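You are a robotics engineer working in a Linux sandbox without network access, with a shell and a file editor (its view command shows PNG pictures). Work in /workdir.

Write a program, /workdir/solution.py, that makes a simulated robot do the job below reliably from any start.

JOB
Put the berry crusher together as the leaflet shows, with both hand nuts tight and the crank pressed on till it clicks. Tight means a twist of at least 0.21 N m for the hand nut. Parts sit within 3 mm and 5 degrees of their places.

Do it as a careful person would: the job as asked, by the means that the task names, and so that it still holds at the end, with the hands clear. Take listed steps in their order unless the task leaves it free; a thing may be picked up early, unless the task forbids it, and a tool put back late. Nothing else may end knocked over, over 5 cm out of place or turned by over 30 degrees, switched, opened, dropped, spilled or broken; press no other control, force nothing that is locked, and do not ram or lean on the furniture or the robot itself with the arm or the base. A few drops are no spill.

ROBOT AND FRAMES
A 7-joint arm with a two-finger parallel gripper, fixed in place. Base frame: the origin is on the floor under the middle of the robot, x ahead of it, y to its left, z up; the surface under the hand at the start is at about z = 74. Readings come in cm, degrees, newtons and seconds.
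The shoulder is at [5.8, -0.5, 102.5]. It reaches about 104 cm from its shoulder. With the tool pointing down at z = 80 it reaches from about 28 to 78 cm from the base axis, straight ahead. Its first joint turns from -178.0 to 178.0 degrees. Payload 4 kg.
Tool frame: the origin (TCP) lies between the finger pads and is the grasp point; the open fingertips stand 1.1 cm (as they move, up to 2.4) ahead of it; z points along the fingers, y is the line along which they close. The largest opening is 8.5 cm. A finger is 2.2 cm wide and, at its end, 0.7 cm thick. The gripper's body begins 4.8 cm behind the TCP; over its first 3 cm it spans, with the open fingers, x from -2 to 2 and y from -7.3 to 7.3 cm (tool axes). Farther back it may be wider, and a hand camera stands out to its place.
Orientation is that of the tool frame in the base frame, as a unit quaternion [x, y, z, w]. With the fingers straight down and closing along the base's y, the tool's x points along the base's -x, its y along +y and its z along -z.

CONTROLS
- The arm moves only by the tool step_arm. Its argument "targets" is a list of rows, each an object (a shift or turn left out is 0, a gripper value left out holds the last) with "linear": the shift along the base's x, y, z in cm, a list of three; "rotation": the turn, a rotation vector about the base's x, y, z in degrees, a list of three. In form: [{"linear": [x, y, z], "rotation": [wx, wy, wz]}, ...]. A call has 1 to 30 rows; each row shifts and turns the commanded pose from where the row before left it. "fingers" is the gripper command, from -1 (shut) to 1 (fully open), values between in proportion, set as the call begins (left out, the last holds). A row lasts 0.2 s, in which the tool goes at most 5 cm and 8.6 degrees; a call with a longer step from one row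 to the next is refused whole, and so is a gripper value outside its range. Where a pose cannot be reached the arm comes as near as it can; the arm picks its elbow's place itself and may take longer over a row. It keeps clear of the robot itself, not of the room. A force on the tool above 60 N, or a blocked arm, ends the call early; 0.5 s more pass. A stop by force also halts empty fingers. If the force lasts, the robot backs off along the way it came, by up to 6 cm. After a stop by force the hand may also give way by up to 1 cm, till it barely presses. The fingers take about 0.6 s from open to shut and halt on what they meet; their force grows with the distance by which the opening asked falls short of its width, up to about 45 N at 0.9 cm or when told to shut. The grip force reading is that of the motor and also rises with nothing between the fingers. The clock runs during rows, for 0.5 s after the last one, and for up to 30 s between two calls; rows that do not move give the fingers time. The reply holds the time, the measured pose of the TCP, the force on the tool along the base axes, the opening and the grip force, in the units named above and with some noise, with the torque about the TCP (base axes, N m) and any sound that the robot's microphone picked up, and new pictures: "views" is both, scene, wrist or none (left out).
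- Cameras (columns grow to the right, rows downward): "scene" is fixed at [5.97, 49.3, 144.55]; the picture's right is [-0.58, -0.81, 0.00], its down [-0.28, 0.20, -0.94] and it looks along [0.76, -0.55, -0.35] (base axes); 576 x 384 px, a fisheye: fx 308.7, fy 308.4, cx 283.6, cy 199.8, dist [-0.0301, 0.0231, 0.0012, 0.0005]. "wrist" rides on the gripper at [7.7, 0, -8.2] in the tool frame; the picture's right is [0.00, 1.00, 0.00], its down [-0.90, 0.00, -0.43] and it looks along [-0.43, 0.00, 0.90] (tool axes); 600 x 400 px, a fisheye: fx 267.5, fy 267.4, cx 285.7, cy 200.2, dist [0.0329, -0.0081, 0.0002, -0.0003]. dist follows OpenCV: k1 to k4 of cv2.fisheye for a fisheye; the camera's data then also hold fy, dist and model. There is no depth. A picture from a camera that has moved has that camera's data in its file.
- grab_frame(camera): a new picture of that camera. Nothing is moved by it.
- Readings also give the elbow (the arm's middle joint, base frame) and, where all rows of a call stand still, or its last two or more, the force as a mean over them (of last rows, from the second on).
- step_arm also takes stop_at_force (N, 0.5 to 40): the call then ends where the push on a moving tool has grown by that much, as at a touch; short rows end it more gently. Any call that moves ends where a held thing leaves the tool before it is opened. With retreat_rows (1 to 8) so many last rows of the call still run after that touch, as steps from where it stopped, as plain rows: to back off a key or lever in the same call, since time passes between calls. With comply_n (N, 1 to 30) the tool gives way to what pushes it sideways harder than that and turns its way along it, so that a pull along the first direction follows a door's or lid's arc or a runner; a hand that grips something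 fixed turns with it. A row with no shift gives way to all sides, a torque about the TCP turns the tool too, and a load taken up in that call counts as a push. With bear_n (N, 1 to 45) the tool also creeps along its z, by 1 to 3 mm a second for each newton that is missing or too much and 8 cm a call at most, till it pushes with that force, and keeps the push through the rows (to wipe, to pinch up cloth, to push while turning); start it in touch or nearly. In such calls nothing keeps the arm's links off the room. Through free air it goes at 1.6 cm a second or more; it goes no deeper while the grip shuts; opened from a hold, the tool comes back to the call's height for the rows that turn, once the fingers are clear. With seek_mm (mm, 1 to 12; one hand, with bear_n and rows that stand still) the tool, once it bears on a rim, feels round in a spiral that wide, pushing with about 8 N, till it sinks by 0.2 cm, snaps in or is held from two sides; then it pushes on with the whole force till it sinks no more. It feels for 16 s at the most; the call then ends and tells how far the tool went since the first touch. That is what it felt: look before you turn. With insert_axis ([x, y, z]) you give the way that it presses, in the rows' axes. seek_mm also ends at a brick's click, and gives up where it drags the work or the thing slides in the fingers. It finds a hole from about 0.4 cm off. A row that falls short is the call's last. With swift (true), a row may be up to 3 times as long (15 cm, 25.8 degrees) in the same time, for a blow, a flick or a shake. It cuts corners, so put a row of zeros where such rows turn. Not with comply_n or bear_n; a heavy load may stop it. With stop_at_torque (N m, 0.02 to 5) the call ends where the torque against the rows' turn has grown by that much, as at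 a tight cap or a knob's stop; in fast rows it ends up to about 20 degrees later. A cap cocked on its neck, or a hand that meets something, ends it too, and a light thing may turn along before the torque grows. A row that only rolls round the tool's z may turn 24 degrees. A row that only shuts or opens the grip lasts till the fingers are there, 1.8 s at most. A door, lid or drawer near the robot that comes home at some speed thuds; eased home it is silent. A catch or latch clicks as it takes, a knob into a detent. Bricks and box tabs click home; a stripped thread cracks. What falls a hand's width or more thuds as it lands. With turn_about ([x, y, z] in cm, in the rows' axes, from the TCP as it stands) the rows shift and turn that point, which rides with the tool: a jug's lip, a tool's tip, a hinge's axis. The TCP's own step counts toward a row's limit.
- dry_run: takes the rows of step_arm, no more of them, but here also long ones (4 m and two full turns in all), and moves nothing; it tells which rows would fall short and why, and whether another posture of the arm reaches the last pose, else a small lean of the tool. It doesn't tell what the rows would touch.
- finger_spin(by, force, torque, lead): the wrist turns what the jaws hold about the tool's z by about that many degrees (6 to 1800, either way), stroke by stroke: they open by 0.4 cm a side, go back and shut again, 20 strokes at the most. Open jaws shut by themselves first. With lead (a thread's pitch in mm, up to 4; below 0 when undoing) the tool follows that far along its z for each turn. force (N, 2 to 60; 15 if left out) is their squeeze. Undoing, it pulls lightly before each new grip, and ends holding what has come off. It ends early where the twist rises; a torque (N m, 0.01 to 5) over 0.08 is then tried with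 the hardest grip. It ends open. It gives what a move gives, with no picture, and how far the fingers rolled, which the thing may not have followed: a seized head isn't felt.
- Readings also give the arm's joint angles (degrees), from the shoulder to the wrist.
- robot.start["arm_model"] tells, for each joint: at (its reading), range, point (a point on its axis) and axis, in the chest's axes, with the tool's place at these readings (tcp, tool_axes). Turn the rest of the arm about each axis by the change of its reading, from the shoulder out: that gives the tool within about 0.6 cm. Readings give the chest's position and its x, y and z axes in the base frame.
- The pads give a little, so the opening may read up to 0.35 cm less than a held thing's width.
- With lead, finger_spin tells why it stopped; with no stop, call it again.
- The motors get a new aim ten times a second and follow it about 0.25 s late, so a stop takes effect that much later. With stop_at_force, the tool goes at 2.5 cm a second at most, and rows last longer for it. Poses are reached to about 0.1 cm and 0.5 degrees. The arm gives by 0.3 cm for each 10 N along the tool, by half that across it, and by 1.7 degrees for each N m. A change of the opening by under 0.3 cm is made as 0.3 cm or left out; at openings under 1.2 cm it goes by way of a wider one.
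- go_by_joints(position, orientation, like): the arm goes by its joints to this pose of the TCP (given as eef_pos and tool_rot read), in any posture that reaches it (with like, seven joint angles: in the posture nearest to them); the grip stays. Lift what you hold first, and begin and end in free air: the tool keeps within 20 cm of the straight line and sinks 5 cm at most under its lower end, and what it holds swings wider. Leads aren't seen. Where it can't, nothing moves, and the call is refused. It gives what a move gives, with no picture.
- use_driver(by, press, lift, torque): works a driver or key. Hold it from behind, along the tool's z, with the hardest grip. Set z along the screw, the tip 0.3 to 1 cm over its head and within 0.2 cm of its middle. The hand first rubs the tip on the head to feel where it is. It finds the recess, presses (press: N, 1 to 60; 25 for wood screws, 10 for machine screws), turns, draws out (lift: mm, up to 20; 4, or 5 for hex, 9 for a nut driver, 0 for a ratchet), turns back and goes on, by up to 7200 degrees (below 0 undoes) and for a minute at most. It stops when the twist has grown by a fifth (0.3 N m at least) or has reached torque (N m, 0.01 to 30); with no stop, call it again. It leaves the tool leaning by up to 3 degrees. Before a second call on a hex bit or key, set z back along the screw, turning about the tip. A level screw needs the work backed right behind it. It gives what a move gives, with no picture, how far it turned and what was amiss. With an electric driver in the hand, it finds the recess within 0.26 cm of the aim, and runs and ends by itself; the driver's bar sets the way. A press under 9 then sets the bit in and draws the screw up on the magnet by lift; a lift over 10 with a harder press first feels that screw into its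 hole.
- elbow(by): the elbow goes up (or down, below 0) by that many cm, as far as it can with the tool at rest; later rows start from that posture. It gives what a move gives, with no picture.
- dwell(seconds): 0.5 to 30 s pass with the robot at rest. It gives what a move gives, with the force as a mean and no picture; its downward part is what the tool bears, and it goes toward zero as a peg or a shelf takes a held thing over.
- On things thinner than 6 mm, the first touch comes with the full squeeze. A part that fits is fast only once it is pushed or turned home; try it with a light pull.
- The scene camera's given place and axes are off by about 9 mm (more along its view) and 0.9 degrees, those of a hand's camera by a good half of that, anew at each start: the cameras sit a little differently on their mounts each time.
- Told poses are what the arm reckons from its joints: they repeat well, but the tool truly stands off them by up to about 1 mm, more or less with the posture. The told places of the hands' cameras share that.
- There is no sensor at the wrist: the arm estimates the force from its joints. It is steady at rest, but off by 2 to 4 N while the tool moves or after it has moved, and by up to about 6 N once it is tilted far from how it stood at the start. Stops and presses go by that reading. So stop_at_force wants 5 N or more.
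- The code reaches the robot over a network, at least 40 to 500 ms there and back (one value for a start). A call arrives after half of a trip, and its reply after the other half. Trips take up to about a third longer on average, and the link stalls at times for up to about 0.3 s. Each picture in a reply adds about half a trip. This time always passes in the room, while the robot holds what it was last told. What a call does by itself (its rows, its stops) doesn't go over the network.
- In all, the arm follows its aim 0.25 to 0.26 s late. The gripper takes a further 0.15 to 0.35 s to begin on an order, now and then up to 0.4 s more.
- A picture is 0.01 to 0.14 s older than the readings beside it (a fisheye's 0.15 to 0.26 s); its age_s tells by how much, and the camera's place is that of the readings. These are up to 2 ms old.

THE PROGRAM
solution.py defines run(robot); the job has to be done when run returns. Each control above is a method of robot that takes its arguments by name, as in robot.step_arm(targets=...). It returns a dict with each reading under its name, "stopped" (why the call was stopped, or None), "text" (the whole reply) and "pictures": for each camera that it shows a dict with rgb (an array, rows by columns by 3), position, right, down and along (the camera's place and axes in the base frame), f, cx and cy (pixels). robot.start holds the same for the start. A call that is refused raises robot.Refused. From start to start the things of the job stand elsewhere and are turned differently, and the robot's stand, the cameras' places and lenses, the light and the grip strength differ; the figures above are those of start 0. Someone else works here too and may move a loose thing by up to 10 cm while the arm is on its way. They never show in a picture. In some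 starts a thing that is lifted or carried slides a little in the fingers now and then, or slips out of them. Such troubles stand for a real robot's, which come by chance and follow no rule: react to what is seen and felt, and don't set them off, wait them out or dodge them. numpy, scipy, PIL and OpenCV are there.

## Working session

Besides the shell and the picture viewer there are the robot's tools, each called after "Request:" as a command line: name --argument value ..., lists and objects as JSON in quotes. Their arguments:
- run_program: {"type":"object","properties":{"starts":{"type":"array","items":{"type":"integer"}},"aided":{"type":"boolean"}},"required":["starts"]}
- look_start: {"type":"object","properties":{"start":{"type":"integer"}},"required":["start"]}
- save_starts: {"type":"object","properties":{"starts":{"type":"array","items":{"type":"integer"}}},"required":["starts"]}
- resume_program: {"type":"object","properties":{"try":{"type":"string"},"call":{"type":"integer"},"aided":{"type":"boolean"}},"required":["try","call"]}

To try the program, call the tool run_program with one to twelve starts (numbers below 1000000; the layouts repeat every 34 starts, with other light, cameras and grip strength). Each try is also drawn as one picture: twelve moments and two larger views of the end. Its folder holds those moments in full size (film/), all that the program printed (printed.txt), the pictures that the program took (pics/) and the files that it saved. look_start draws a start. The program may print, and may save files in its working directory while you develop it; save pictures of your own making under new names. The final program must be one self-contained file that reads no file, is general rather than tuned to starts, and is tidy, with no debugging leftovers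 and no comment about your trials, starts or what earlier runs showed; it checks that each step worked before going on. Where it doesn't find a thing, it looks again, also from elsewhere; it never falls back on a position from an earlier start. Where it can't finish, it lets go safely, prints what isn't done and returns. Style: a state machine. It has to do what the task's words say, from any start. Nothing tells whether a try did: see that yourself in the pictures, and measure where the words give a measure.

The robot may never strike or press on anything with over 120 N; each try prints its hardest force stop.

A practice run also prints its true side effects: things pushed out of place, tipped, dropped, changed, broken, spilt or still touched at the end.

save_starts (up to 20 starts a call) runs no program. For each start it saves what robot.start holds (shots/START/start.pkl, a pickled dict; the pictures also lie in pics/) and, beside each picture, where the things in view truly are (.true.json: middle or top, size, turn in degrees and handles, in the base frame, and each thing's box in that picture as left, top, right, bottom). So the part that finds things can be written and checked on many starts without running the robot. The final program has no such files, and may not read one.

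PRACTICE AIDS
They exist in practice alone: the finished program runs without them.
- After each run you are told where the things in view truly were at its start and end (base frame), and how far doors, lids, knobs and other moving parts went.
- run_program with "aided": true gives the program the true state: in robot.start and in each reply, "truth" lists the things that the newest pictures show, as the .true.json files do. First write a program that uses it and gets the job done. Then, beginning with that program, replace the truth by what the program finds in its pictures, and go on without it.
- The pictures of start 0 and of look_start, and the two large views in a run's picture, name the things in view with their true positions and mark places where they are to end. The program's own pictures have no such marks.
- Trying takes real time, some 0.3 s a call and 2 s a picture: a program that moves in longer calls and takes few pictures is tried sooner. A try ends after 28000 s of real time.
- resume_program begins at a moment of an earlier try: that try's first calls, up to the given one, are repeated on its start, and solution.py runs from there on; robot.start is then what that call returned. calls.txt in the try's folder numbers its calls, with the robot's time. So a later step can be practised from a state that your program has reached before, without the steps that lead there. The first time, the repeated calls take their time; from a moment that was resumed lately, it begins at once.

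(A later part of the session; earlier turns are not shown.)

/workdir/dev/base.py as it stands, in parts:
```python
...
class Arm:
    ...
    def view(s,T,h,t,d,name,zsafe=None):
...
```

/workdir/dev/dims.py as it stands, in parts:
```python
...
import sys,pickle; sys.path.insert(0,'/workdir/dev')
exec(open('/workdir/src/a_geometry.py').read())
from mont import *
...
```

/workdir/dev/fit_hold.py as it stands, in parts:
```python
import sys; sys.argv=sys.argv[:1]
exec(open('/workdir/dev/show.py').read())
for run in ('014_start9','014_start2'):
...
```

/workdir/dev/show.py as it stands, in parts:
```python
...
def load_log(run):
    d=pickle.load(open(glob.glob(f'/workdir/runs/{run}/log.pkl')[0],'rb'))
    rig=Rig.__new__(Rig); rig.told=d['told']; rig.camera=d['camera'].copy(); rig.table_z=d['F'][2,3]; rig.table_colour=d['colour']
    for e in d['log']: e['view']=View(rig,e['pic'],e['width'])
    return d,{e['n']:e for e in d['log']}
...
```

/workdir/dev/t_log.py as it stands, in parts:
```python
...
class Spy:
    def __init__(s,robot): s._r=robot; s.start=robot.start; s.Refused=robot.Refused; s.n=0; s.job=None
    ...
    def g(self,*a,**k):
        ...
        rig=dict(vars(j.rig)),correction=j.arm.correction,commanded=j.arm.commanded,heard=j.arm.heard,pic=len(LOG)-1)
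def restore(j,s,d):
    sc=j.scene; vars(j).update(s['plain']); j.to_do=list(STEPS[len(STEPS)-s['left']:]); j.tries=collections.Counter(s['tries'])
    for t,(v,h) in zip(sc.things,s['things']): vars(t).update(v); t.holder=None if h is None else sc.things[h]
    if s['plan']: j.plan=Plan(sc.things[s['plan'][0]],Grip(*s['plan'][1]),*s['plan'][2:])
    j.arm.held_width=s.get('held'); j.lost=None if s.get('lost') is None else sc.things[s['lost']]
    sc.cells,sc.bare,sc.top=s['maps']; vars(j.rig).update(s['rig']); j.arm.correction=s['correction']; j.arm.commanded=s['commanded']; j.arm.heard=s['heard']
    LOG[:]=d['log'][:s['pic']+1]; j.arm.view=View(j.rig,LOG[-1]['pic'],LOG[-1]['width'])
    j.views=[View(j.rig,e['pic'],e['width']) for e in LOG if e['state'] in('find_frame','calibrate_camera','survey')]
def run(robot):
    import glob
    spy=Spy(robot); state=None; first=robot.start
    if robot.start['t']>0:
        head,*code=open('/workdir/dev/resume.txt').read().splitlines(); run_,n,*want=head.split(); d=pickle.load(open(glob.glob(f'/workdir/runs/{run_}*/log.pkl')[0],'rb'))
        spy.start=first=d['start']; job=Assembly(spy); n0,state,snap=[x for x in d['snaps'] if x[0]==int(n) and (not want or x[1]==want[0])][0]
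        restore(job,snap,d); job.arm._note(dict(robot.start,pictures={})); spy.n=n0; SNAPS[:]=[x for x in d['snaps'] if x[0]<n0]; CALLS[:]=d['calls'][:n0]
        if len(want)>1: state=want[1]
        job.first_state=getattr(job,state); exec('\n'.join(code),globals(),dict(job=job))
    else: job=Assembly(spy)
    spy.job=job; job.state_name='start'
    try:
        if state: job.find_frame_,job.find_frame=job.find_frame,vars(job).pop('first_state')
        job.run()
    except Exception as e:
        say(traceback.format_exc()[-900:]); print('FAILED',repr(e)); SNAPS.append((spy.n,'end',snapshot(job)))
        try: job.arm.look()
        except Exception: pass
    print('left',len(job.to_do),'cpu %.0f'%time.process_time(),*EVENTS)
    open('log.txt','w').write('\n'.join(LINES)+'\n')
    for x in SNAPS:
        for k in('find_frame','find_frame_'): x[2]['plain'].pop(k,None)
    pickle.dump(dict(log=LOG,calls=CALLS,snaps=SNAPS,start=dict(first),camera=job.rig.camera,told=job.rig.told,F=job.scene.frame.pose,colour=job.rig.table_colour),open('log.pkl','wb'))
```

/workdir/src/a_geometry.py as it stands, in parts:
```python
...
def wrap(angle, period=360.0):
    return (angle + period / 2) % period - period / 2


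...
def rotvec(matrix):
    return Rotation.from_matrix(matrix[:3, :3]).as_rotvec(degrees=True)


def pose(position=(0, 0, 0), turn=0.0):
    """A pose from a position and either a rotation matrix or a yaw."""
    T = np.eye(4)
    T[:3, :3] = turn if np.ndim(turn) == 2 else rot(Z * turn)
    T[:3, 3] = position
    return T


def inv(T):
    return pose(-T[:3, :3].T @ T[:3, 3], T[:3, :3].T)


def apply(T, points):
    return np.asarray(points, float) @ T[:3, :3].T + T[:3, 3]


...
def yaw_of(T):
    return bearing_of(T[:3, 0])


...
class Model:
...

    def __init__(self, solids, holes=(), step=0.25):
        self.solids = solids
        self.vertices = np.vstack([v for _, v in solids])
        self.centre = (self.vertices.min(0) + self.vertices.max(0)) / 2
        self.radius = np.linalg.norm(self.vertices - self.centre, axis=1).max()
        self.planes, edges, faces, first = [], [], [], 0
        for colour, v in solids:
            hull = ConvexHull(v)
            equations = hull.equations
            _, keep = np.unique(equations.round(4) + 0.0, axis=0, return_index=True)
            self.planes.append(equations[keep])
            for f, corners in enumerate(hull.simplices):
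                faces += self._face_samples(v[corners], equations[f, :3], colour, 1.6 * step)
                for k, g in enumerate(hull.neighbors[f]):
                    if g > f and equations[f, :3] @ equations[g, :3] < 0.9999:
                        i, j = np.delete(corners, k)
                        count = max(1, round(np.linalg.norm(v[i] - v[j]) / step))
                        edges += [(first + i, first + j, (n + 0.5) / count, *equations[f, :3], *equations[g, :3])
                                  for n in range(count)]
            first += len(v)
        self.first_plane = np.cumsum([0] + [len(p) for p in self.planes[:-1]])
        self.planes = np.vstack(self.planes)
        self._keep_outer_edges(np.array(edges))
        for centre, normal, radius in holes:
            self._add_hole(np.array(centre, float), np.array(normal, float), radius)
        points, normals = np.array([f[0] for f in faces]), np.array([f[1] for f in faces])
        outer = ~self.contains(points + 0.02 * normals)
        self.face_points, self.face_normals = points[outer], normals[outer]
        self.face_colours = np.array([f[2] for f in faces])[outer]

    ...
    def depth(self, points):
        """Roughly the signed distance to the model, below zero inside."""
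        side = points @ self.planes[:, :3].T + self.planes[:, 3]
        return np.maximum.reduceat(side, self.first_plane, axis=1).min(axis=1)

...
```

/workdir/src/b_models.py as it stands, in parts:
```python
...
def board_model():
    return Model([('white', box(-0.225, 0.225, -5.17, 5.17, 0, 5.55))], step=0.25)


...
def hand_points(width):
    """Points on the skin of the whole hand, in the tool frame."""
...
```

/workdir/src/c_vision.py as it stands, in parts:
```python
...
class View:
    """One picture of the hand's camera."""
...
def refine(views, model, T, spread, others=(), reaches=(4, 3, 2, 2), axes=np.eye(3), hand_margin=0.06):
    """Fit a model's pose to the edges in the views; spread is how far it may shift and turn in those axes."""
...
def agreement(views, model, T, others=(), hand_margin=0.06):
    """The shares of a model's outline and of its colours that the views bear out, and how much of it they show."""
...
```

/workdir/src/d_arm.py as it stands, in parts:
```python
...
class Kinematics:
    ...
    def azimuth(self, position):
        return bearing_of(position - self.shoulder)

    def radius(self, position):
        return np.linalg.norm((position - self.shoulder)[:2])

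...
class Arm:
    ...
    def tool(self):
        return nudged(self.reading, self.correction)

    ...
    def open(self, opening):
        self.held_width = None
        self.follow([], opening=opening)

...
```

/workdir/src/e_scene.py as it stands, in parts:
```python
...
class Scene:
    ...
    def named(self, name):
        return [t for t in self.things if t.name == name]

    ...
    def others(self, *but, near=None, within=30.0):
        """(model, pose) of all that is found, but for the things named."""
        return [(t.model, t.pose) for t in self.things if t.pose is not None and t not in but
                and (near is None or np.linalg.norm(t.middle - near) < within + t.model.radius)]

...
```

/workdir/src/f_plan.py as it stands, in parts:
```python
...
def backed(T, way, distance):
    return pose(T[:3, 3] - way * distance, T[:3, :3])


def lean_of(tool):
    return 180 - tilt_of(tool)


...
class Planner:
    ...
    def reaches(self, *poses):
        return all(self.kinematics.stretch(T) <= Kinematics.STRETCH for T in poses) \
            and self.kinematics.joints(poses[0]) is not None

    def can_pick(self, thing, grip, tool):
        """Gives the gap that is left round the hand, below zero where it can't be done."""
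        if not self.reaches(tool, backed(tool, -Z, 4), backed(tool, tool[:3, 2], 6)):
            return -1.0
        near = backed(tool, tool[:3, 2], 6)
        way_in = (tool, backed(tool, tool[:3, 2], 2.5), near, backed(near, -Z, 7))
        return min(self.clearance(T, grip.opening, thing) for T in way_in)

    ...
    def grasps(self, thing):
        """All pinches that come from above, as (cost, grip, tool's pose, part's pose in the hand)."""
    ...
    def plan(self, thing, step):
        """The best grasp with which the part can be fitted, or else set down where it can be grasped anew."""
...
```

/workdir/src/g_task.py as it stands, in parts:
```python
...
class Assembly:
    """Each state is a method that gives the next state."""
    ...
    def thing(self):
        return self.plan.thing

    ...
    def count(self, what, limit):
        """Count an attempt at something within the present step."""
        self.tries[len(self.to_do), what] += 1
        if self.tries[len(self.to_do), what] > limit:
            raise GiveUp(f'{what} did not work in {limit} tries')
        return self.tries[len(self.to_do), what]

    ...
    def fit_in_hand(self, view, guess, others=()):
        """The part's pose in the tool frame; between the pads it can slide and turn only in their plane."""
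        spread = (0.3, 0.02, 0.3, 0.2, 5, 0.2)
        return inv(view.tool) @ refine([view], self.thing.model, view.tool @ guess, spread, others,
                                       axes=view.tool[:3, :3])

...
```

View /tmp/b.png

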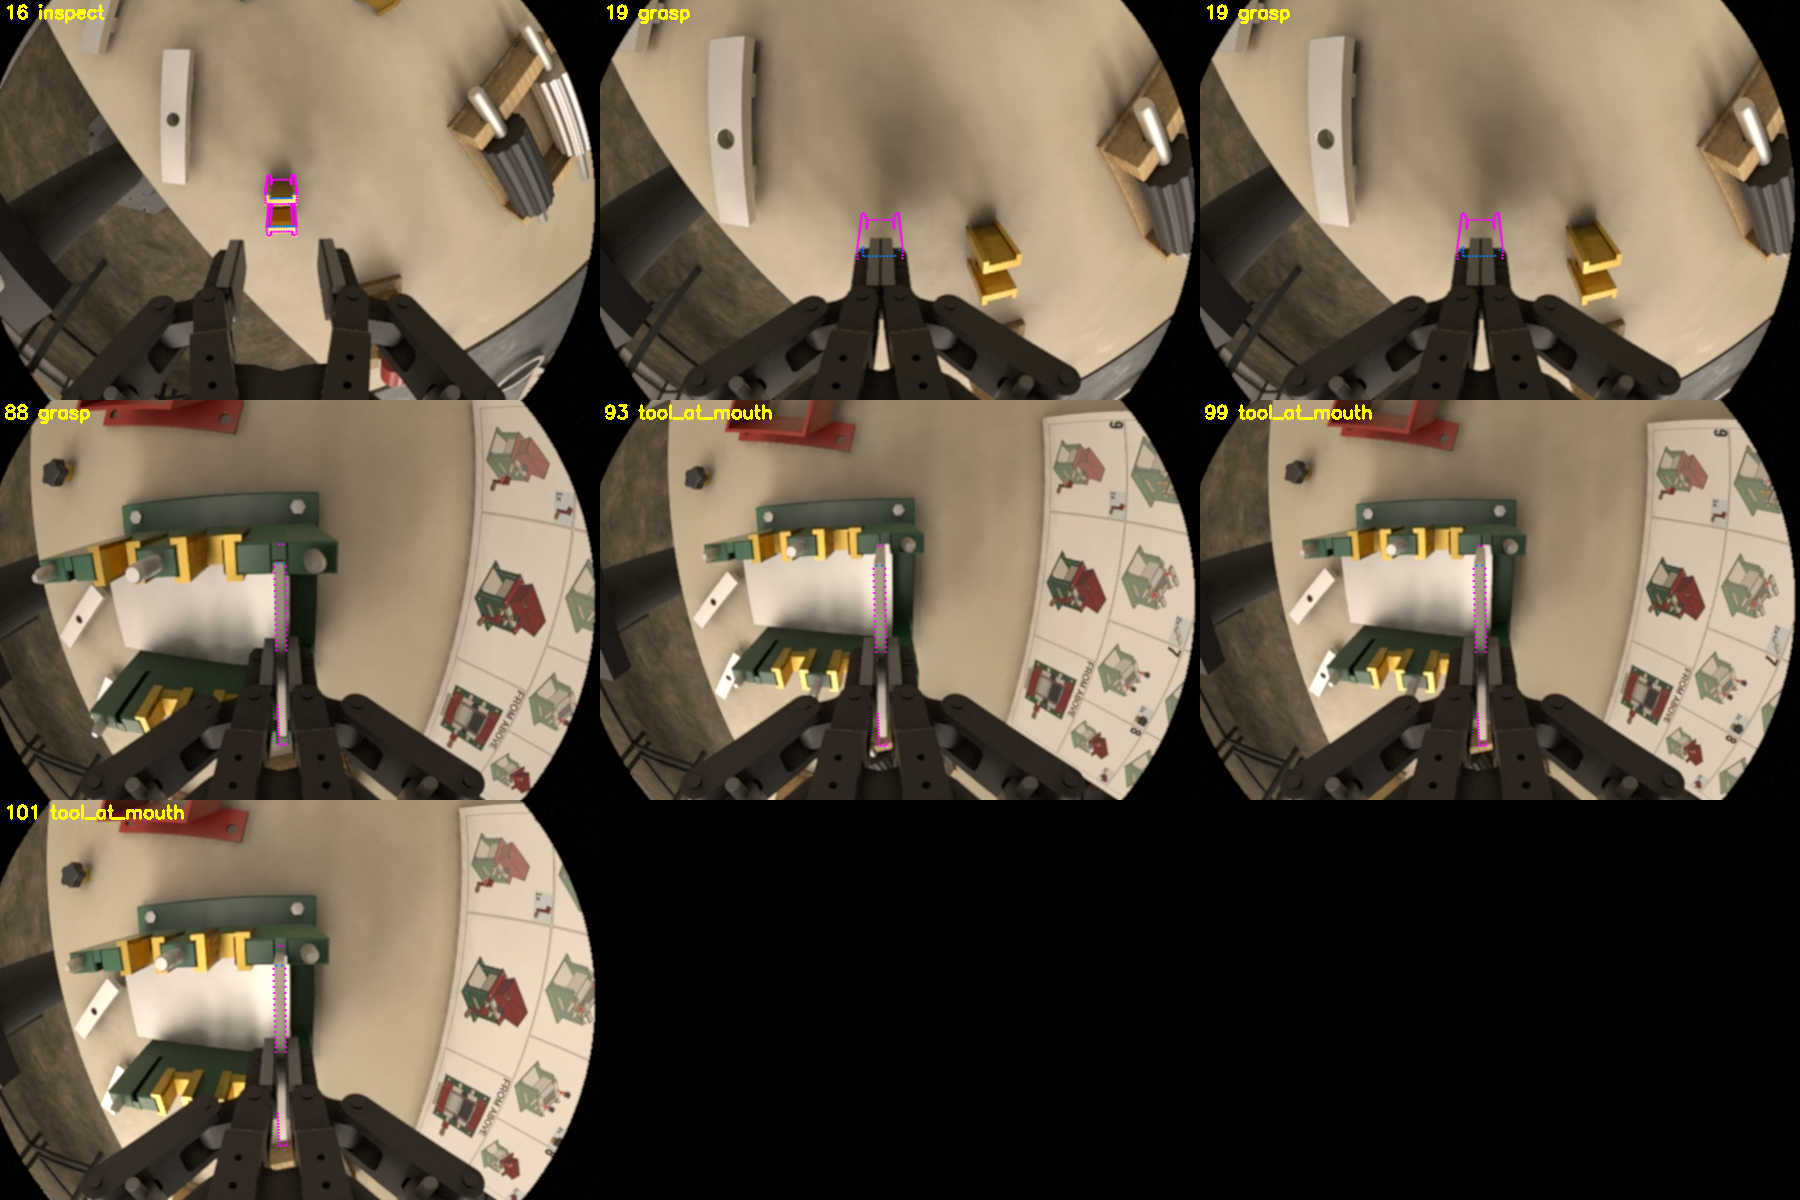

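```bash
cd /workdir
cat > dev/harness.py <<'E'
import sys; _argv=sys.argv; sys.argv=sys.argv[:1]
exec(open('/workdir/dev/show.py').read()); sys.argv=_argv
_src=open('/workdir/dev/t_log.py').read()
def d6(A,B):
    D=inv(A)@B; return '%s %s'%(D[:3,3].round(2),rotvec(D).round(1))
LOG=[]
exec(_src[_src.index('def restore'):_src.index('def run(robot)')])
class Stub:
    class Refused(Exception): pass
_cache={}
def jobs(run,*states):
    """yields (n, job, d) at each entry of those states"""
    if run not in _cache:
        d=pickle.load(open(f'/workdir/runs/{run}/log.pkl','rb')); r=Stub(); r.start=d['start']; _cache[run]=d,Assembly(r)
    d,job=_cache[run]
    for i,(n,st,snap) in enumerate(d['snaps']):
        if st in states:
            restore(job,snap,d); job.next=[s for _,s,_ in d['snaps'][i+1:i+6] if not s.startswith('tool_')]; job.pic=snap['pic']
            job.pics=lambda k: View(job.rig,d['log'][snap['pic']+k]['pic'],d['log'][snap['pic']+k]['width'])
            job.snap_after=d['snaps'][i+1][2] if i+1<len(d['snaps']) else None
            yield n,job,d
RUNS=[os.path.basename(p[:-8]) for p in sorted(glob.glob('/workdir/runs/*/log.pkl')) if p>='/workdir/runs/014' and '015' not in p] if (os:=__import__('os')) else []
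E
python3 - <<'E'
def sub(p,a,b):
    s=open(p).read(); assert s.count(a)==1,(p,a,s.count(a)); open(p,'w').write(s.replace(a,b))
sub('src/a_geometry.py',"def __init__(self, solids, holes=(), step=0.25):","def __init__(self, solids, holes=(), step=0.25, least=1):")
sub('src/a_geometry.py',"count = max(1, round(np.linalg.norm(v[i] - v[j]) / step))","count = max(least, round(np.linalg.norm(v[i] - v[j]) / step))")
sub('src/b_models.py',"0, 5.55))], step=0.25)","0, 5.55))], step=0.3, least=16)")
E
cat > /tmp/v.py <<'E'
exec(open('/workdir/dev/harness.py').read())
for run in RUNS:
    for n,j,d in jobs(run,'verify'):
        if not j.plan.final or j.thing.name in('nut',): continue
        t,v=j.thing,j.arm.view; oth=j.scene.others(t,near=t.middle,within=5); out=[]
        for h in (0,0.3,0.6,1.2):
            T=refine([v],t.model,backed(j.plan.goal,j.way,-h),(.03,.03,.02,.5,.5,.5),oth,reaches=(2,2))
            e,c,s=agreement([v],t.model,T,oth); out.append('%.2f/%.2f'%(e,c))
        print(run[4:],n,t.name,*out,'share %.2f'%s)
E
python3 /tmp/v.py
```

```text
start2 26 bearing 0.89/0.72 0.68/0.70 0.66/0.69 0.58/0.70 share 0.76
start2 36 bearing 0.81/0.70 0.60/0.66 0.58/0.70 0.51/0.68 share 0.77
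start2 46 bearing 0.63/0.51 0.56/0.63 0.51/0.52 0.42/0.44 share 0.31
start9 25 bearing 0.87/0.75 0.78/0.74 0.67/0.69 0.63/0.65 share 0.78
start9 35 bearing 0.83/0.66 0.73/0.68 0.67/0.62 0.53/0.58 share 0.76
start9 46 bearing 0.89/0.59 0.75/0.59 0.77/0.61 0.70/0.54 share 0.66
start9 56 bearing 0.89/0.64 0.78/0.60 0.74/0.66 0.64/0.59 share 0.67
start9 67 board 0.98/0.96 0.79/0.98 0.83/1.00 0.63/1.00 share 0.72
start9 78 board 0.95/0.95 0.79/0.95 0.84/1.00 0.78/1.00 share 0.69
start9 89 idle roller 0.55/0.87 0.63/0.91 0.54/0.93 0.48/0.93 share 0.79
start9 99 drive roller 0.73/0.68 0.74/0.69 0.51/0.73 0.42/0.77 share 0.81
start9 109 keeper 0.95/0.93 0.91/0.97 0.47/0.96 0.46/1.00 share 0.49
start9 119 keeper 0.92/0.90 0.83/0.96 0.54/0.95 0.47/1.00 share 0.49
start1 25 bearing 0.88/0.77 0.72/0.78 0.68/0.74 0.61/0.70 share 0.79
start1 56 bearing 0.88/0.72 0.80/0.73 0.68/0.70 0.63/0.64 share 0.78
start1 67 bearing 0.89/0.73 0.70/0.74 0.64/0.73 0.60/0.68 share 0.78
start1 78 bearing 0.85/0.67 0.71/0.67 0.72/0.61 0.60/0.61 share 0.80
start1 109 bearing 0.77/0.66 0.76/0.66 0.64/0.68 0.63/0.62 share 0.78
start1 120 bearing 0.84/0.74 0.71/0.78 0.62/0.75 0.46/0.69 share 0.84
start1 131 board 0.99/0.95 0.82/1.00 0.83/1.00 0.80/1.00 share 0.48
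start1 142 board 1.00/0.88 0.83/0.93 0.84/1.00 0.82/1.00 share 0.66
start1 153 idle roller 0.45/0.82 0.63/0.93 0.45/0.90 0.31/0.87 share 0.78
start1 164 drive roller 0.76/0.70 0.72/0.76 0.43/0.76 0.21/0.76 share 0.78
start1 175 keeper 0.88/1.00 0.82/1.00 0.72/1.00 0.47/1.00 share 0.52
start13 26 bearing 0.88/0.75 0.64/0.77 0.66/0.77 0.60/0.71 share 0.75
start13 46 bearing 0.88/0.71 0.64/0.75 0.63/0.75 0.52/0.76 share 0.75
start13 57 bearing 0.85/0.75 0.71/0.70 0.71/0.70 0.52/0.71 share 0.81
start13 80 bearing 0.81/0.61 0.62/0.57 0.65/0.58 0.63/0.58 share 0.78
start13 118 board 1.00/1.00 0.84/1.00 0.79/1.00 0.73/1.00 share 1.00
start13 131 board 0.26/0.45 0.25/0.51 0.29/0.56 0.31/0.62 share 0.84
start23 34 bearing 0.79/0.72 0.60/0.77 0.57/0.74 0.52/0.70 share 0.76
start23 47 bearing 0.80/0.71 0.61/0.70 0.59/0.65 0.59/0.73 share 0.79
start23 61 bearing 0.75/0.52 0.62/0.62 0.62/0.63 0.56/0.51 share 0.62
start23 72 bearing 0.67/0.81 0.65/0.79 0.49/0.78 0.18/0.82 share 0.81
start23 84 board 0.88/0.92 0.68/0.92 0.68/0.92 0.41/1.00 share 0.72
start5 30 bearing 0.94/0.75 0.75/0.72 0.73/0.69 0.65/0.67 share 0.77
start5 52 bearing 0.90/0.76 0.73/0.75 0.67/0.72 0.55/0.64 share 0.85
start5 63 bearing 0.80/0.76 0.70/0.78 0.63/0.77 0.53/0.72 share 0.87
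start5 74 bearing 0.83/0.94 0.72/0.84 0.56/0.88 0.47/0.85 share 0.88
start5 88 board 0.99/0.96 0.79/0.95 0.79/1.00 0.80/1.00 share 0.72
start5 100 board 1.00/0.91 0.81/1.00 0.84/1.00 0.82/1.00 share 0.73
start5 111 idle roller 0.73/0.84 0.44/0.88 0.37/0.89 0.30/0.93 share 0.79
start5 122 drive roller 0.79/0.70 0.63/0.73 0.62/0.71 0.42/0.72 share 0.78
start5 136 keeper 0.95/0.89 0.80/0.94 0.42/0.98 0.47/1.00 share 0.48
start5 147 keeper 0.94/0.89 0.88/0.87 0.56/0.91 0.48/0.85 share 0.49
start5 194 hopper 0.86/0.98 0.68/0.96 0.34/0.96 0.34/0.93 share 0.84
start5 207 crank 0.99/0.93 0.69/0.94 0.51/0.91 0.39/0.77 share 1.00
```

```bash
cd /workdir && cat > /tmp/v.py <<'E'
exec(open('/workdir/dev/harness.py').read())
for run in RUNS:
    if run<'016': continue
    first=None
    for n,j,d in jobs(run,'carry','align'):
        t=j.thing
        if j.next and j.next[0]=='align' and j.arm.view.tool[2,3]<84:  # grasp picture
            gv=j.arm.view; oth=j.scene.others(t); first=j.fit_in_hand(gv,j.gripped,oth); e0=agreement([gv],t.model,gv.tool@j.gripped,oth); continue
        if j.next[0]=='align' or t.name!=sys.argv[1]: continue
        v=j.arm.view; tool=v.tool; c=t.model.centre
        out=[]
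        for h in np.arange(0,0.91,0.15):
            T=backed(tool@first,-Z,-h); out.append(agreement([v],t.model,T)[0])
        f=j.fit_in_hand(v,first)
        print(run[4:],n,'grasp e %.2f c %.2f'%e0[:2],'bias',(apply(first,c)-apply(j.gripped,c))[[0,2]].round(2),'| e(h)',np.round(out,2),'| free',(apply(f,c)-apply(first,c))[[0,2]].round(2),rotvec(f@inv(first))[1].round(1),'%.2f'%agreement([v],t.model,tool@f)[0])
E
python3 /tmp/v.py board; python3 /tmp/v.py bearing | head -12;  python3 dev/show.py 016_start13 85 88 102 115 -z
```

```text
start1 127 grasp e 1.00 c 0.44 bias [ 0.02 -0.03] | e(h) [0.92 0.68 0.68 0.52 0.34 0.23 0.21] | free [0.03 0.  ] -0.3 0.98
start1 138 grasp e 0.97 c 0.42 bias [ 0.01 -0.02] | e(h) [1.   0.78 0.71 0.51 0.5  0.46 0.46] | free [-0.   -0.01] 0.1 1.00
start13 88 grasp e 1.00 c 0.67 bias [-0.08 -0.05] | e(h) [0.49 0.47 0.49 0.51 0.52 0.7  0.61] | free [0.14 0.02] -0.3 0.68
start13 94 grasp e 1.00 c 0.67 bias [-0.08 -0.05] | e(h) [0.69 0.69 0.91 0.74 0.72 0.73 0.63] | free [0.08 0.01] -1.3 0.66
start13 102 grasp e 1.00 c 0.67 bias [-0.08 -0.05] | e(h) [0.51 0.59 0.69 0.71 0.97 0.8  0.77] | free [0.05 0.15] -0.7 0.74
start13 114 grasp e 1.00 c 0.66 bias [-0.11 -0.07] | e(h) [0.96 0.78 0.74 0.66 0.63 0.62 0.58] | free [-0.02 -0.07] 1.4 0.94
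start13 127 grasp e 0.48 c 0.62 bias [-0.15 -0.2 ] | e(h) [0.48 0.46 0.45 0.47 0.42 0.4  0.38] | free [-0.1 -0.1] 0.9 0.73
start23 80 grasp e 0.95 c 0.43 bias [-0.01  0.02] | e(h) [0.75 0.71 0.58 0.57 0.45 0.37 0.35] | free [ 0.01 -0.12] -0.1 0.91
start23 93 grasp e 0.95 c 0.43 bias [0.01 0.12] | e(h) [0.75 0.72 0.74 0.74 0.95 0.65 0.56] | free [ 0.08 -0.09] 0.2 0.93
start23 101 grasp e 0.95 c 0.43 bias [0.01 0.12] | e(h) [0.52 0.53 0.77 0.52 0.53 0.52 0.47] | free [0.06 0.18] 0.8 0.77
start23 114 grasp e 1.00 c 0.43 bias [-0.01  0.03] | e(h) [0.78 0.68 0.62 0.51 0.45 0.44 0.57] | free [ 0.   -0.08] 0.0 0.85
start23 120 grasp e 1.00 c 0.43 bias [-0.01  0.03] | e(h) [0.46 0.5  0.53 0.71 0.68 0.6  0.54] | free [ 0.12 -0.25] 1.1 0.90
start23 129 grasp e 1.00 c 0.43 bias [-0.01  0.03] | e(h) [0.78 0.74 0.7  0.52 0.49 0.47 0.42] | free [ 0.   -0.09] 0.2 1.00
start23 141 grasp e 0.97 c 0.42 bias [-0.01  0.02] | e(h) [0.67 0.41 0.45 0.59 0.54 0.55 0.48] | free [-0.03 -0.06] -0.4 0.84
start23 148 grasp e 0.97 c 0.42 bias [-0.01  0.02] | e(h) [0.41 0.37 0.36 0.37 0.58 0.59 0.31] | free [-0.22 -0.15] -0.2 0.66
start23 157 grasp e 0.97 c 0.42 bias [-0.01  0.02] | e(h) [0.35 0.34 0.35 0.35 0.35 0.34 0.31] | free [0.27 0.11] -2.7 0.37
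start23 170 grasp e 0.54 c 0.50 bias [0.28 0.01] | e(h) [0.95 0.71 0.71 0.68 0.57 0.46 0.38] | free [0.08 0.04] -1.7 0.97
start23 179 grasp e 0.54 c 0.50 bias [0.28 0.01] | e(h) [0.91 0.78 0.81 0.78 0.74 0.63 0.49] | free [ 0.1  -0.01] -1.1 1.00
start5 84 grasp e 0.83 c 0.41 bias [ 0.01 -0.06] | e(h) [0.99 0.77 0.64 0.46 0.5  0.38 0.34] | free [-0.01 -0.04] 0.6 0.99
start5 96 grasp e 0.94 c 0.42 bias [ 0.   -0.06] | e(h) [0.93 0.73 0.63 0.42 0.41 0.31 0.4 ] | free [ 0.05 -0.13] -0.4 0.99
start1 21 grasp e 0.94 c 0.83 bias [ 0.04 -0.03] | e(h) [0.83 0.65 0.61 0.57 0.54 0.46 0.42] | free [-0.01  0.  ] -0.1 0.83
start1 34 grasp e 0.94 c 0.83 bias [-0.11 -0.03] | e(h) [0.58 0.72 0.81 0.63 0.57 0.65 0.51] | free [-0.    0.26] 0.8 0.86
start1 41 grasp e 0.94 c 0.83 bias [-0.11 -0.03] | e(h) [0.61 0.74 0.86 0.62 0.54 0.6  0.4 ] | free [-0.01  0.27] 0.5 0.89
start1 52 grasp e 0.88 c 0.77 bias [ 0.07 -0.08] | e(h) [0.86 0.65 0.61 0.59 0.55 0.45 0.41] | free [-0.01  0.02] -0.1 0.84
start1 63 grasp e 0.88 c 0.97 bias [ 0.03 -0.04] | e(h) [0.83 0.63 0.52 0.56 0.54 0.45 0.39] | free [-0.01  0.02] 0.0 0.82
start1 74 grasp e 0.89 c 0.83 bias [ 0.04 -0.04] | e(h) [0.89 0.68 0.58 0.59 0.55 0.46 0.43] | free [-0.02  0.03] 0.0 0.89
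start1 87 grasp e 0.89 c 0.83 bias [-0.06 -0.06] | e(h) [0.56 0.66 0.65 0.86 0.81 0.57 0.57] | free [0.06 0.26] 4.7 0.73
start1 94 grasp e 0.89 c 0.83 bias [-0.06 -0.06] | e(h) [0.54 0.6  0.61 0.82 0.78 0.58 0.55] | free [0.09 0.2 ] 4.6 0.68
start1 105 grasp e 0.86 c 0.83 bias [ 0.04 -0.05] | e(h) [0.88 0.68 0.59 0.59 0.55 0.46 0.42] | free [-0.01  0.02] 0.1 0.87
start1 116 grasp e 0.89 c 0.95 bias [0.   0.01] | e(h) [0.86 0.66 0.58 0.53 0.53 0.48 0.36] | free [-0.01  0.01] -0.2 0.87
start13 22 grasp e 0.86 c 0.77 bias [ 0.02 -0.01] | e(h) [0.48 0.51 0.69 0.67 0.58 0.53 0.49] | free [0.07 0.16] 6.6 0.59
start13 42 grasp e 0.84 c 0.89 bias [ 0.04 -0.02] | e(h) [0.8  0.55 0.46 0.49 0.39 0.34 0.37] | free [-0.01  0.01] -0.1 0.82
```

View /tmp/a.png

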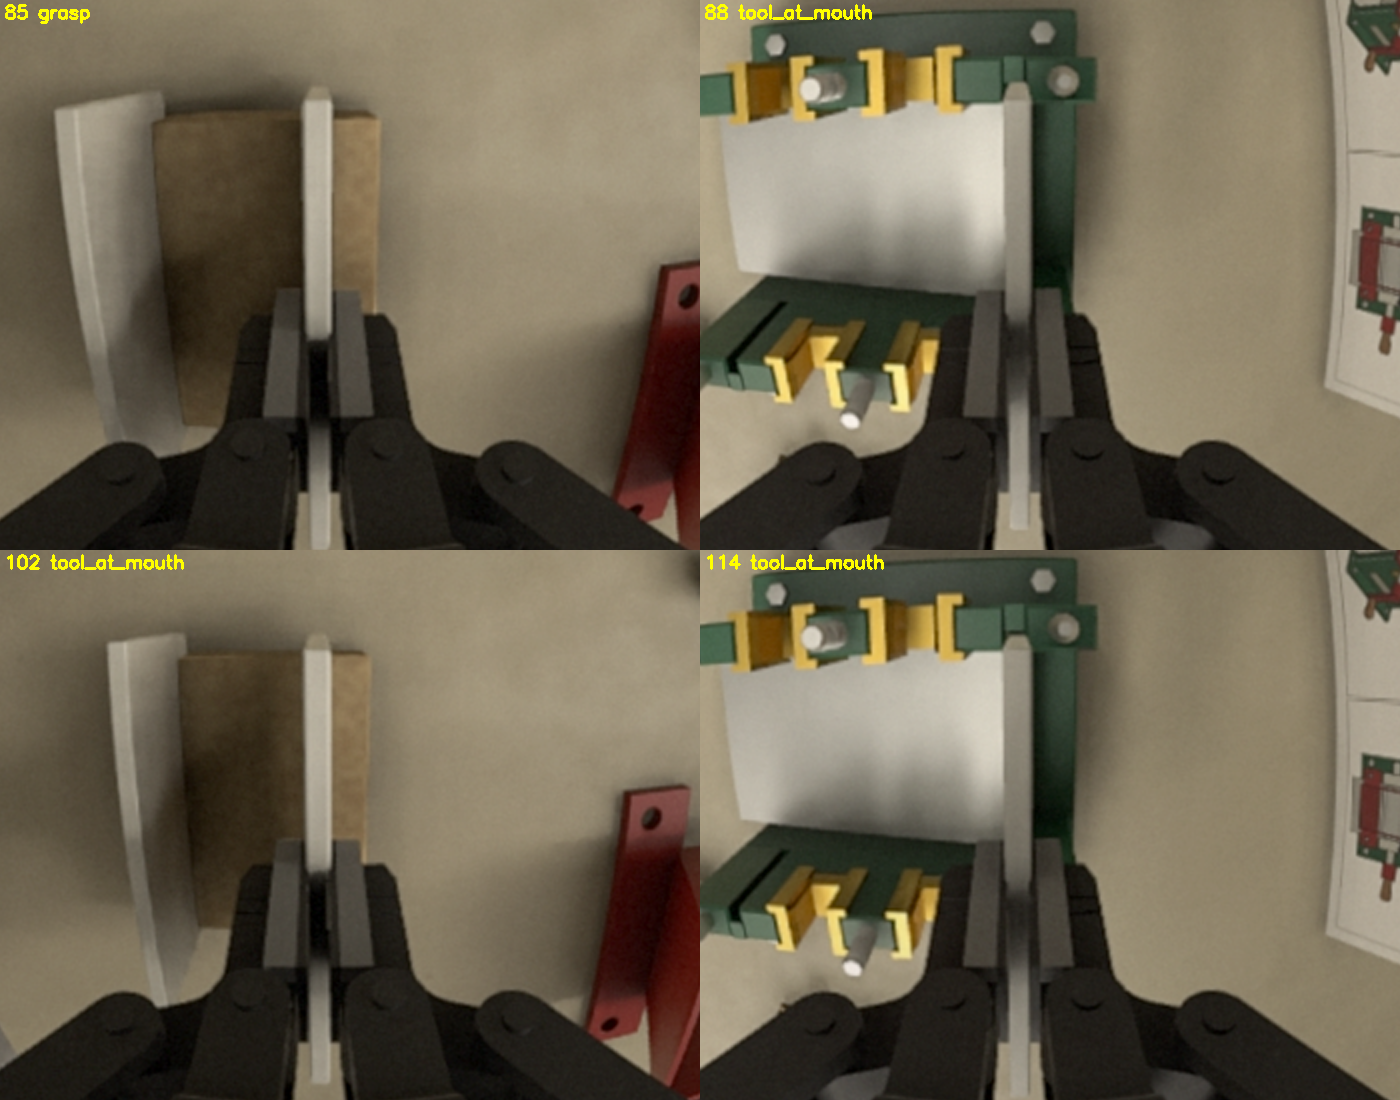

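```bash
cd /workdir && cat > /tmp/v.py <<'E'
exec(open('/workdir/dev/harness.py').read())
for n,j,d in jobs('016_start1','choose'):
    if n!=175: continue
    P=j.planner; K=j.kinematics; t=[t for t in j.scene.named('keeper') if not t.fitted][0]
    print(K.radius(t.middle),wrap(yaw_of(t.pose)-K.azimuth(t.middle),180),j.scene.leaflet.pose[:3,3],yaw_of(j.scene.leaflet.pose),K.hand_length)
    for cost,grip,tool,ih in sorted(P.grasps(t),key=lambda g:g[0]):
        if P.reaches(tool,backed(tool,-Z,4),backed(tool,tool[:3,2],6)) and cost<90:
            pts=apply(tool,hand_points(3.4)); gaps={o.name:round(float(o.model.depth(apply(inv(o.pose),pts)).min()),1) for o in j.scene.things if o is not t and o.model.depth(apply(inv(o.pose),pts)).min()<1.5}
            print('%.0f lean %.0f'%(cost,lean_of(tool)),grip.final,'head %.0f'%wrap(yaw_of(tool)-K.azimuth(t.middle)),'gap %.2f'%P.can_pick(t,grip,tool),'table %.2f'%(pts[:,2].min()-j.table_z),gaps)
E
python3 /tmp/v.py | head -30; python3 dev/show.py 016_start1 176 177 179 -o
```

```text
77.86223206567601 22.367582228860897 [ 84.472 -12.968  74.   ] -3.9172390616304953 30.9500021296502
40 lean 19 False head -70 gap 0.68 table 0.68 {}
46 lean 25 False head -71 gap 0.64 table 0.64 {}
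49 lean 19 False head 110 gap 0.68 table 0.68 {}
52 lean 31 False head -72 gap 0.60 table 0.60 {}
56 lean 14 False head 112 gap 0.58 table 0.58 {}
56 lean 14 False head -68 gap 0.58 table 0.58 {}
57 lean 15 False head -69 gap 0.52 table 0.52 {}
58 lean 37 False head -73 gap 0.56 table 0.56 {}
58 lean 25 False head 109 gap 0.64 table 0.64 {'idle roller': 1.5}
60 lean 15 False head 111 gap 0.52 table 0.52 {}
60 lean 18 False head -71 gap 0.46 table 0.46 {}
63 lean 42 False head -74 gap -0.11 table 0.53 {'frame': 1.3}
65 lean 23 False head -72 gap 0.41 table 0.41 {}
66 lean 18 False head 109 gap 0.46 table 0.46 {}
67 lean 31 False head 108 gap -0.06 table 0.60 {'frame': 0.7, 'idle roller': 0.9, 'board': 1.2, 'bearing': 0.6}
69 lean 48 False head -75 gap -0.24 table 0.46 {'frame': 0.1, 'board': 0.7, 'bearing': 1.2}
70 lean 28 False head -74 gap 0.36 table 0.36 {}
74 lean 23 False head 108 gap 0.41 table 0.41 {}
75 lean 33 False head -76 gap 0.33 table 0.33 {}
75 lean 54 False head -77 gap -0.47 table 0.38 {'frame': -0.3, 'idle roller': 0.7, 'board': 0.1, 'bearing': 0.4}
76 lean 37 False head 107 gap -0.57 table 0.56 {'frame': -0.6, 'idle roller': 0.1, 'board': 0.1, 'bearing': -0.0}
80 lean 38 False head -78 gap 0.29 table 0.29 {}
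82 lean 28 False head 106 gap 0.36 table 0.36 {'idle roller': 0.8}
84 lean 42 False head 106 gap -0.92 table 0.53 {'frame': -0.5, 'idle roller': -0.9, 'board': -0.1, 'bearing': -0.1}
86 lean 44 False head -80 gap -0.17 table 0.26 {'frame': 0.9, 'bearing': 1.2}
90 lean 33 False head 104 gap -0.45 table 0.33 {'frame': 0.6, 'idle roller': -0.0, 'bearing': 0.2}
```

View /tmp/a.png

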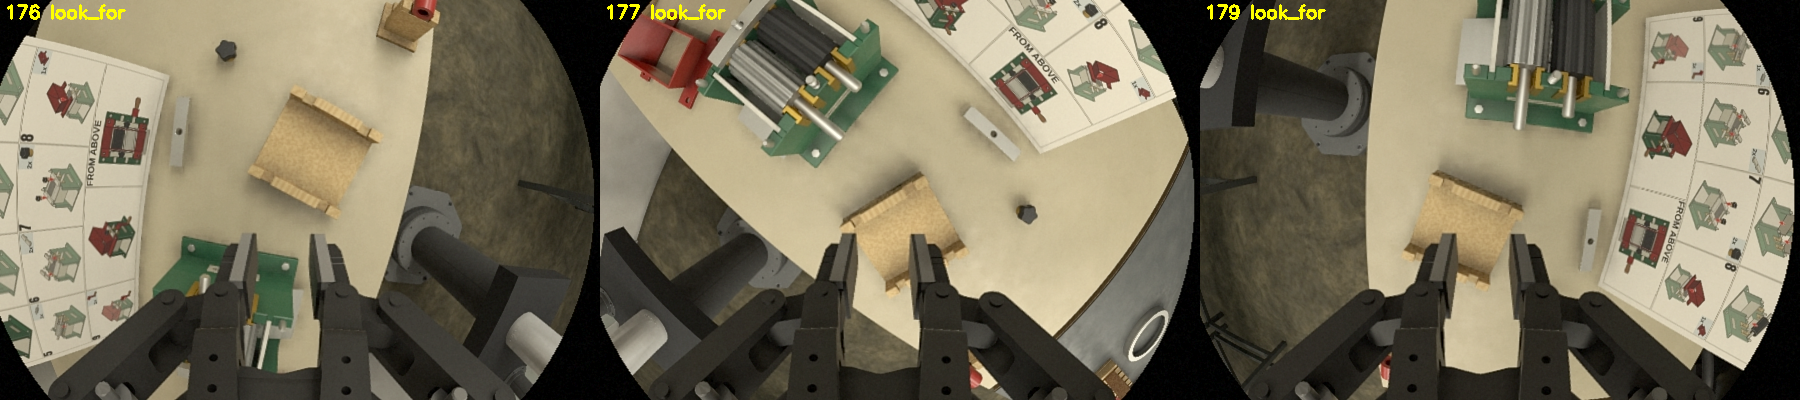

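```bash
cd /workdir && dev/lg 016_start5 147 210 | cut -c1-200; dev/lg 016_start1 109 130 | cut -c1-160 | head -20;  dev/lg 016_start13 46 80 | cut -c1-160 | grep -v "frame_here\|seen\|saf"
```

```text
 seen [ 0.02 -0.01 -0.02] [-0.4 0.9 -0.2] proud -0.02 merit 0.91
> choose #147 t=364 nut
 at [73.27 21.29 75.23] final True lean 0/0 cpu 0.6
 q 0.84 [73.11 21.1 75.23] 39.7
 #152 {fingers: -1.0} 1 z 77.58 F [0.01, -0.29, 1.8] Tz -0.04 w 2.59 g 35.4 |
 gripped [-0. -0.02 0.01] [-0. 0. -0.] w 2.59
 hold slid False [0. 0. 0.] [0. 0. 0.] [0.91 0.67 0.76]
 frame_here [-0.08 -0.01 -0.02] [ 0. -0. 0.] off [-0.02 0. 0.02] [0.2 0.2 0.2]
 #156 {saf: 6} 9 z 90.54 F [-0.5, -1.2, 1.3] Tz 0.0 w 2.59 g 35.9 | stopped in row 9: forceg
 left 0.70 off [-0.07 0.02 -0.7 ] [0.2 0.2 0.2]
> tighten #156 t=387 nut
 #157 finger_spin {by: 720, force: 15, torque: 0.35, lead: 1.25} 0 z 90.37 F [-0.72, 1.11, 1.51] Tz -0.17 w 3.87 g 0.0 | fingers rolled: 720.0 / strokes: 5
 left 0.54 off [ 0. 0.01 -0.54] [ -0.8 -0.5 -179.5]
> tighten #158 t=438 nut
 #159 finger_spin {by: 720, force: 15, torque: 0.35, lead: 1.25} 0 z 90.35 F [-0.08, 0.07, -0.21] Tz -0.11 w 3.87 g 0.0 | fingers rolled: 720.0 / strokes: 5
 left 0.50 off [-0.01 0.1 -0.5 ] [ -0.7 -1.3 -179.6]
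> tighten #160 t=498 nut
 #161 finger_spin {by: 720, force: 15, torque: 0.35, lead: 1.25} 0 z 90.13 F [1.33, -0.2, 1.68] Tz -0.07 w 3.87 g 0.1 | fingers rolled: 720.0 / strokes: 5
 left 0.29 off [ 0.05 -0. -0.29] [ -0.3 -0.8 -179.6]
> tighten #162 t=557 nut
 #163 finger_spin {by: 720, force: 15, torque: 0.35, lead: 1.25} 0 z 90.13 F [-0.39, 0.6, -0.14] Tz -0.16 w 3.87 g 0.1 | the twist at the wrist rose to the torque ask fingers rolled: 11.0 / strokes: 2
 left 0.29 off [ 0.05 -0. -0.29] [-0.6 0.2 22.1]
 seen [-0.03 0.01 0.09] [ -0.4 -0.1 -23.6] proud 0.09 merit 0.93
> choose #165 t=581 nut
 at [ 39.65 -58.25 75.32] final True lean 0/0 cpu 0.2
 q 0.95 [ 39.65 -58.25 75.32] 18.8
 #170 {fingers: -1.0} 1 z 77.64 F [1.2, 0.66, 1.58] Tz -0.07 w 2.59 g 35.2 |
 gripped [ 0.02 -0.02 -0. ] [0. 0. 0.] w 2.59
 hold slid False [0. 0. 0.] [0. 0. 0.] [0.94 0.55 0.73]
 frame_here [-0. -0.06 -0.01] [-0. 0. -0.1] off [-0.02 -0.03 0.03] [-0.1 0.2 0. ]
 #174 {saf: 6} 9 z 90.64 F [-0.3, -0.9, 2.2] Tz -0.06 w 2.59 g 35.3 | stopped in row 9: forceg
 left 0.81 off [-0.02 0.01 -0.81] [ 0.2 -0.3 0. ]
> tighten #174 t=605 nut
 #175 finger_spin {by: 720, force: 15, torque: 0.35, lead: 1.25} 0 z 90.44 F [0.14, 2.18, 0.44] Tz -0.17 w 3.87 g 0.0 | fingers rolled: 720.0 / strokes: 5
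 left 0.58 off [ 0.06 -0.14 -0.58] [ -0.4 -0.7 -180. ]
> tighten #176 t=655 nut
 #177 finger_spin {by: 720, force: 15, torque: 0.35, lead: 1.25} 0 z 90.25 F [1.02, 1.12, 0.25] Tz -0.04 w 3.87 g 0.0 | fingers rolled: 720.0 / strokes: 5
 left 0.42 off [ 0.04 -0.04 -0.42] [ 0.4 -1.4 -179.6]
> tighten #178 t=714 nut
 #179 finger_spin {by: 720, force: 15, torque: 0.35, lead: 1.25} 0 z 90.07 F [-0.5, 1.24, 1.04] Tz -0.08 w 3.87 g 0.1 | fingers rolled: 720.0 / strokes: 5
 left 0.20 off [-0.01 -0.11 -0.2 ] [ 0.7 -0.7 -179.3]
> tighten #180 t=776 nut
 #181 finger_spin {by: 720, force: 15, torque: 0.35, lead: 1.25} 0 z 90.10 F [-0.53, 1.74, 1.48] Tz -0.22 w 3.87 g 0.0 | the twist at the wrist rose to the torque ask fingers rolled: 11.0 / strokes: 2
 left 0.27 off [-0.03 -0.03 -0.27] [-0.3 -0.3 21.7]
 seen [-0.01 0.01 0.09] [ -0.1 0.3 -22.8] proud 0.09 merit 0.86
> choose #183 t=799 hopper
 at [47.13 1.42 77.54] final True lean 0/0 cpu 0.2
 q 0.81 [47.1 1.4 77.54] 98.2
 #188 {fingers: -1.0} 1 z 80.16 F [0.06, 0.67, 1.66] Tz -0.12 w 7.62 g 35.3 |
 gripped [ 0.01 -0.09 0.03] [-0.1 -0. -0.2] w 7.62
 hold slid False [0. 0. 0.] [0. 0. 0.] [0.68 0.9 0.88]
 frame_here [ 0.02 -0.02 0. ] [ 0. -0. 0.] off [-0. 0.02 -0.01] [-0.1 -0.2 0.1]
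 #192 {saf: 16} 13 z 91.35 F [-0.2, 1.8, 4.2] Tz -0.12 w 7.62 g 35.4 |
 left -0.03 off [ 0.05 -0.03 0.03] [-0.4 -0.3 0.1]
 seen [-0.06 0.04 0.11] [-0.2 -0.2 -0.3] proud 0.11 merit 0.91
> choose #194 t=825 crank
 at [ 46.3 -57.19 79.62] final True lean 0/0 cpu 0.1
 q 0.97 [ 46.21 -57.15 79.62] -5.4
 #199 {fingers: -1.0} 1 z 84.40 F [-0.3, 0.74, 0.97] Tz -0.09 w 2.59 g 35.5 |
 gripped [ 0.02 -0.02 0.06] [ 0.1 0.1 -0. ] w 2.59
 hold slid False [0. 0. 0.] [0. 0. 0.] [0.93 0.98 0.87]
 frame_here [ 0.02 -0.01 -0. ] [-0. 0. -0.] off [ 0. -0.01 0.02] [-0.1 0.1 0.3]
 #203 {saf: 16} 12 z 85.67 F [-0.9, -1.2, -3.4] Tz -0.04 w 2.59 g 36.0 |
 left 0.44 off [ 0.44 -0.06 0.07] [-0.2 0.1 -0.3]
> press #203 t=849 crank
 #204 {saf: 40} 11 z 85.82 F [1.3, -12.1, -2.5] Tz -0.05 w 2.59 g 35.9 | heard: snap
 left -0.20 off [-0.2 0.19 -0.13] [0.3 1.1 0. ]
 seen [ 0.01 0.06 -0.04] [ 0.3 -0.4 0.2] proud -0.06 merit 0.97
> choose #207 t=856
> finish #207 t=856
 seen [-0.04 0.01 -0.14] [-0.2 -0.5 -0.3] proud -0.14 merit 0.75
> choose #109 t=288 bearing
 at [ 74.71 -19.74 75.72] final True lean 6/6 cpu 0.1
 q 0.80 [ 74.74 -19.83 75.72] 43.2
 #114 {fingers: -1.0} 1 z 77.65 F [-1.43, 0.03, -1.2] Tz -0.05 w 2.01 g 33.4 |
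 gripped [-0. -0.01 -0.06] [ 0. 0. -0.] w 2.01
 hold slid False [0. 0. 0.] [0. 0. 0.] [0.87 0.89 0.8 ]
 frame_here [ 0. -0.04 -0.03] [ 0. 0. -0.1] off [-0.02 -0.03 0.03] [-0.2 -0.1 0.1]
 #118 {saf: 16} 14 z 85.45 F [-1.1, -1.0, 1.2] Tz 0.03 w 2.01 g 33.4 |
 left 0.03 off [ 0.07 -0. -0.02] [-0.2 0. 0.1]
 seen [-0.01 0.01 0. ] [ 0.4 -0.5 -0.3] proud 0.00 merit 0.81
> choose #120 t=313 board
 at [60.96 36.64 77.57] final True lean 0/0 cpu 0.2
 q 0.89 [60.92 36.51 77.57] 104.8
 #125 {fingers: -1.0} 1 z 80.79 F [-2.01, -0.12, -0.63] Tz -0.09 w 0.48 g 31.2 |
 gripped [-0.03 0.01 0. ] [ 0. -0. 0.] w 0.48
 hold slid False [0. 0. 0.] [0. 0. 0.] [0.87 0.76 0.6 ]
 frame_here [-0.03 -0.05 -0.03] [-0. -0. 0.] off [ 0. -0.03 -0.04] [-0.1 -0.2 0.3]
 #129 {saf: 16} 21 z 85.59 F [-4.8, 0.6, 2.2] Tz 0.04 w 0.48 g 31.4 |
 left -0.03 off [-0.02 0.07 0.03] [ 0.1 -0. 0. ]
> choose #46 t=140 bearing
 at [ 47.85 -57.2 75.77] final True lean 6/6 cpu 0.3
 q 0.81 [ 47.85 -57.1 75.77] 64.9
 #51 {fingers: -1.0} 1 z 77.77 F [-2.52, 0.87, -0.37] Tz 0.02 w 2.0 g 28.2 |
 gripped [-0.08 -0. -0.02] [-0. 0. 0.] w 2.0
 hold slid False [0. 0. 0.] [0. 0. 0.] [0.88 0.77 0.8 ]
 left -0.07 off [-0.04 0.04 0.06] [ 0.2 -0. -0.1]
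> choose #57 t=166 bearing
 at [ 81.54 -25.48 75.85] final False lean 24/24 cpu 0.2
 q 0.89 [ 81.4 -25.41 75.85] 125.2
 #62 {fingers: -1.0} 1 z 77.47 F [-0.12, 0.5, 1.21] Tz 0.0 w 3.12 g 27.8 |
 gripped [-0.06 -0. -0.04] [-0. 0. 0.1] w 3.12
 hold slid False [0. 0. 0.] [0. 0. 0.] [0.94 0.68 0.82]
> set_down #65 t=187 bearing
 left 0.01 off [0.07 0.07 0.02] [ 0. 0.1 -0.2]
> choose #68 t=194 bearing
 at [71.47 6.29 75.81] final True lean 0/0 cpu 0.1
 q 0.89 [71.64 6.14 75.81] -174.6
 #73 {fingers: -1.0} 1 z 77.83 F [-0.01, 1.14, 2.55] Tz -0.15 w 2.0 g 27.7 |
 gripped [0. 0. 0.03] [-0. 0. 0.1] w 2.0
 hold slid False [0. 0. 0.] [0. 0. 0.] [0.85 0.78 0.82]
 left 0.05 off [-0.04 0.05 -0.05] [0.1 0.2 0. ]
> choose #80 t=225 board
 at [79.65 -4.09 77.7 ] final True lean 12/12 cpu 0.1
```

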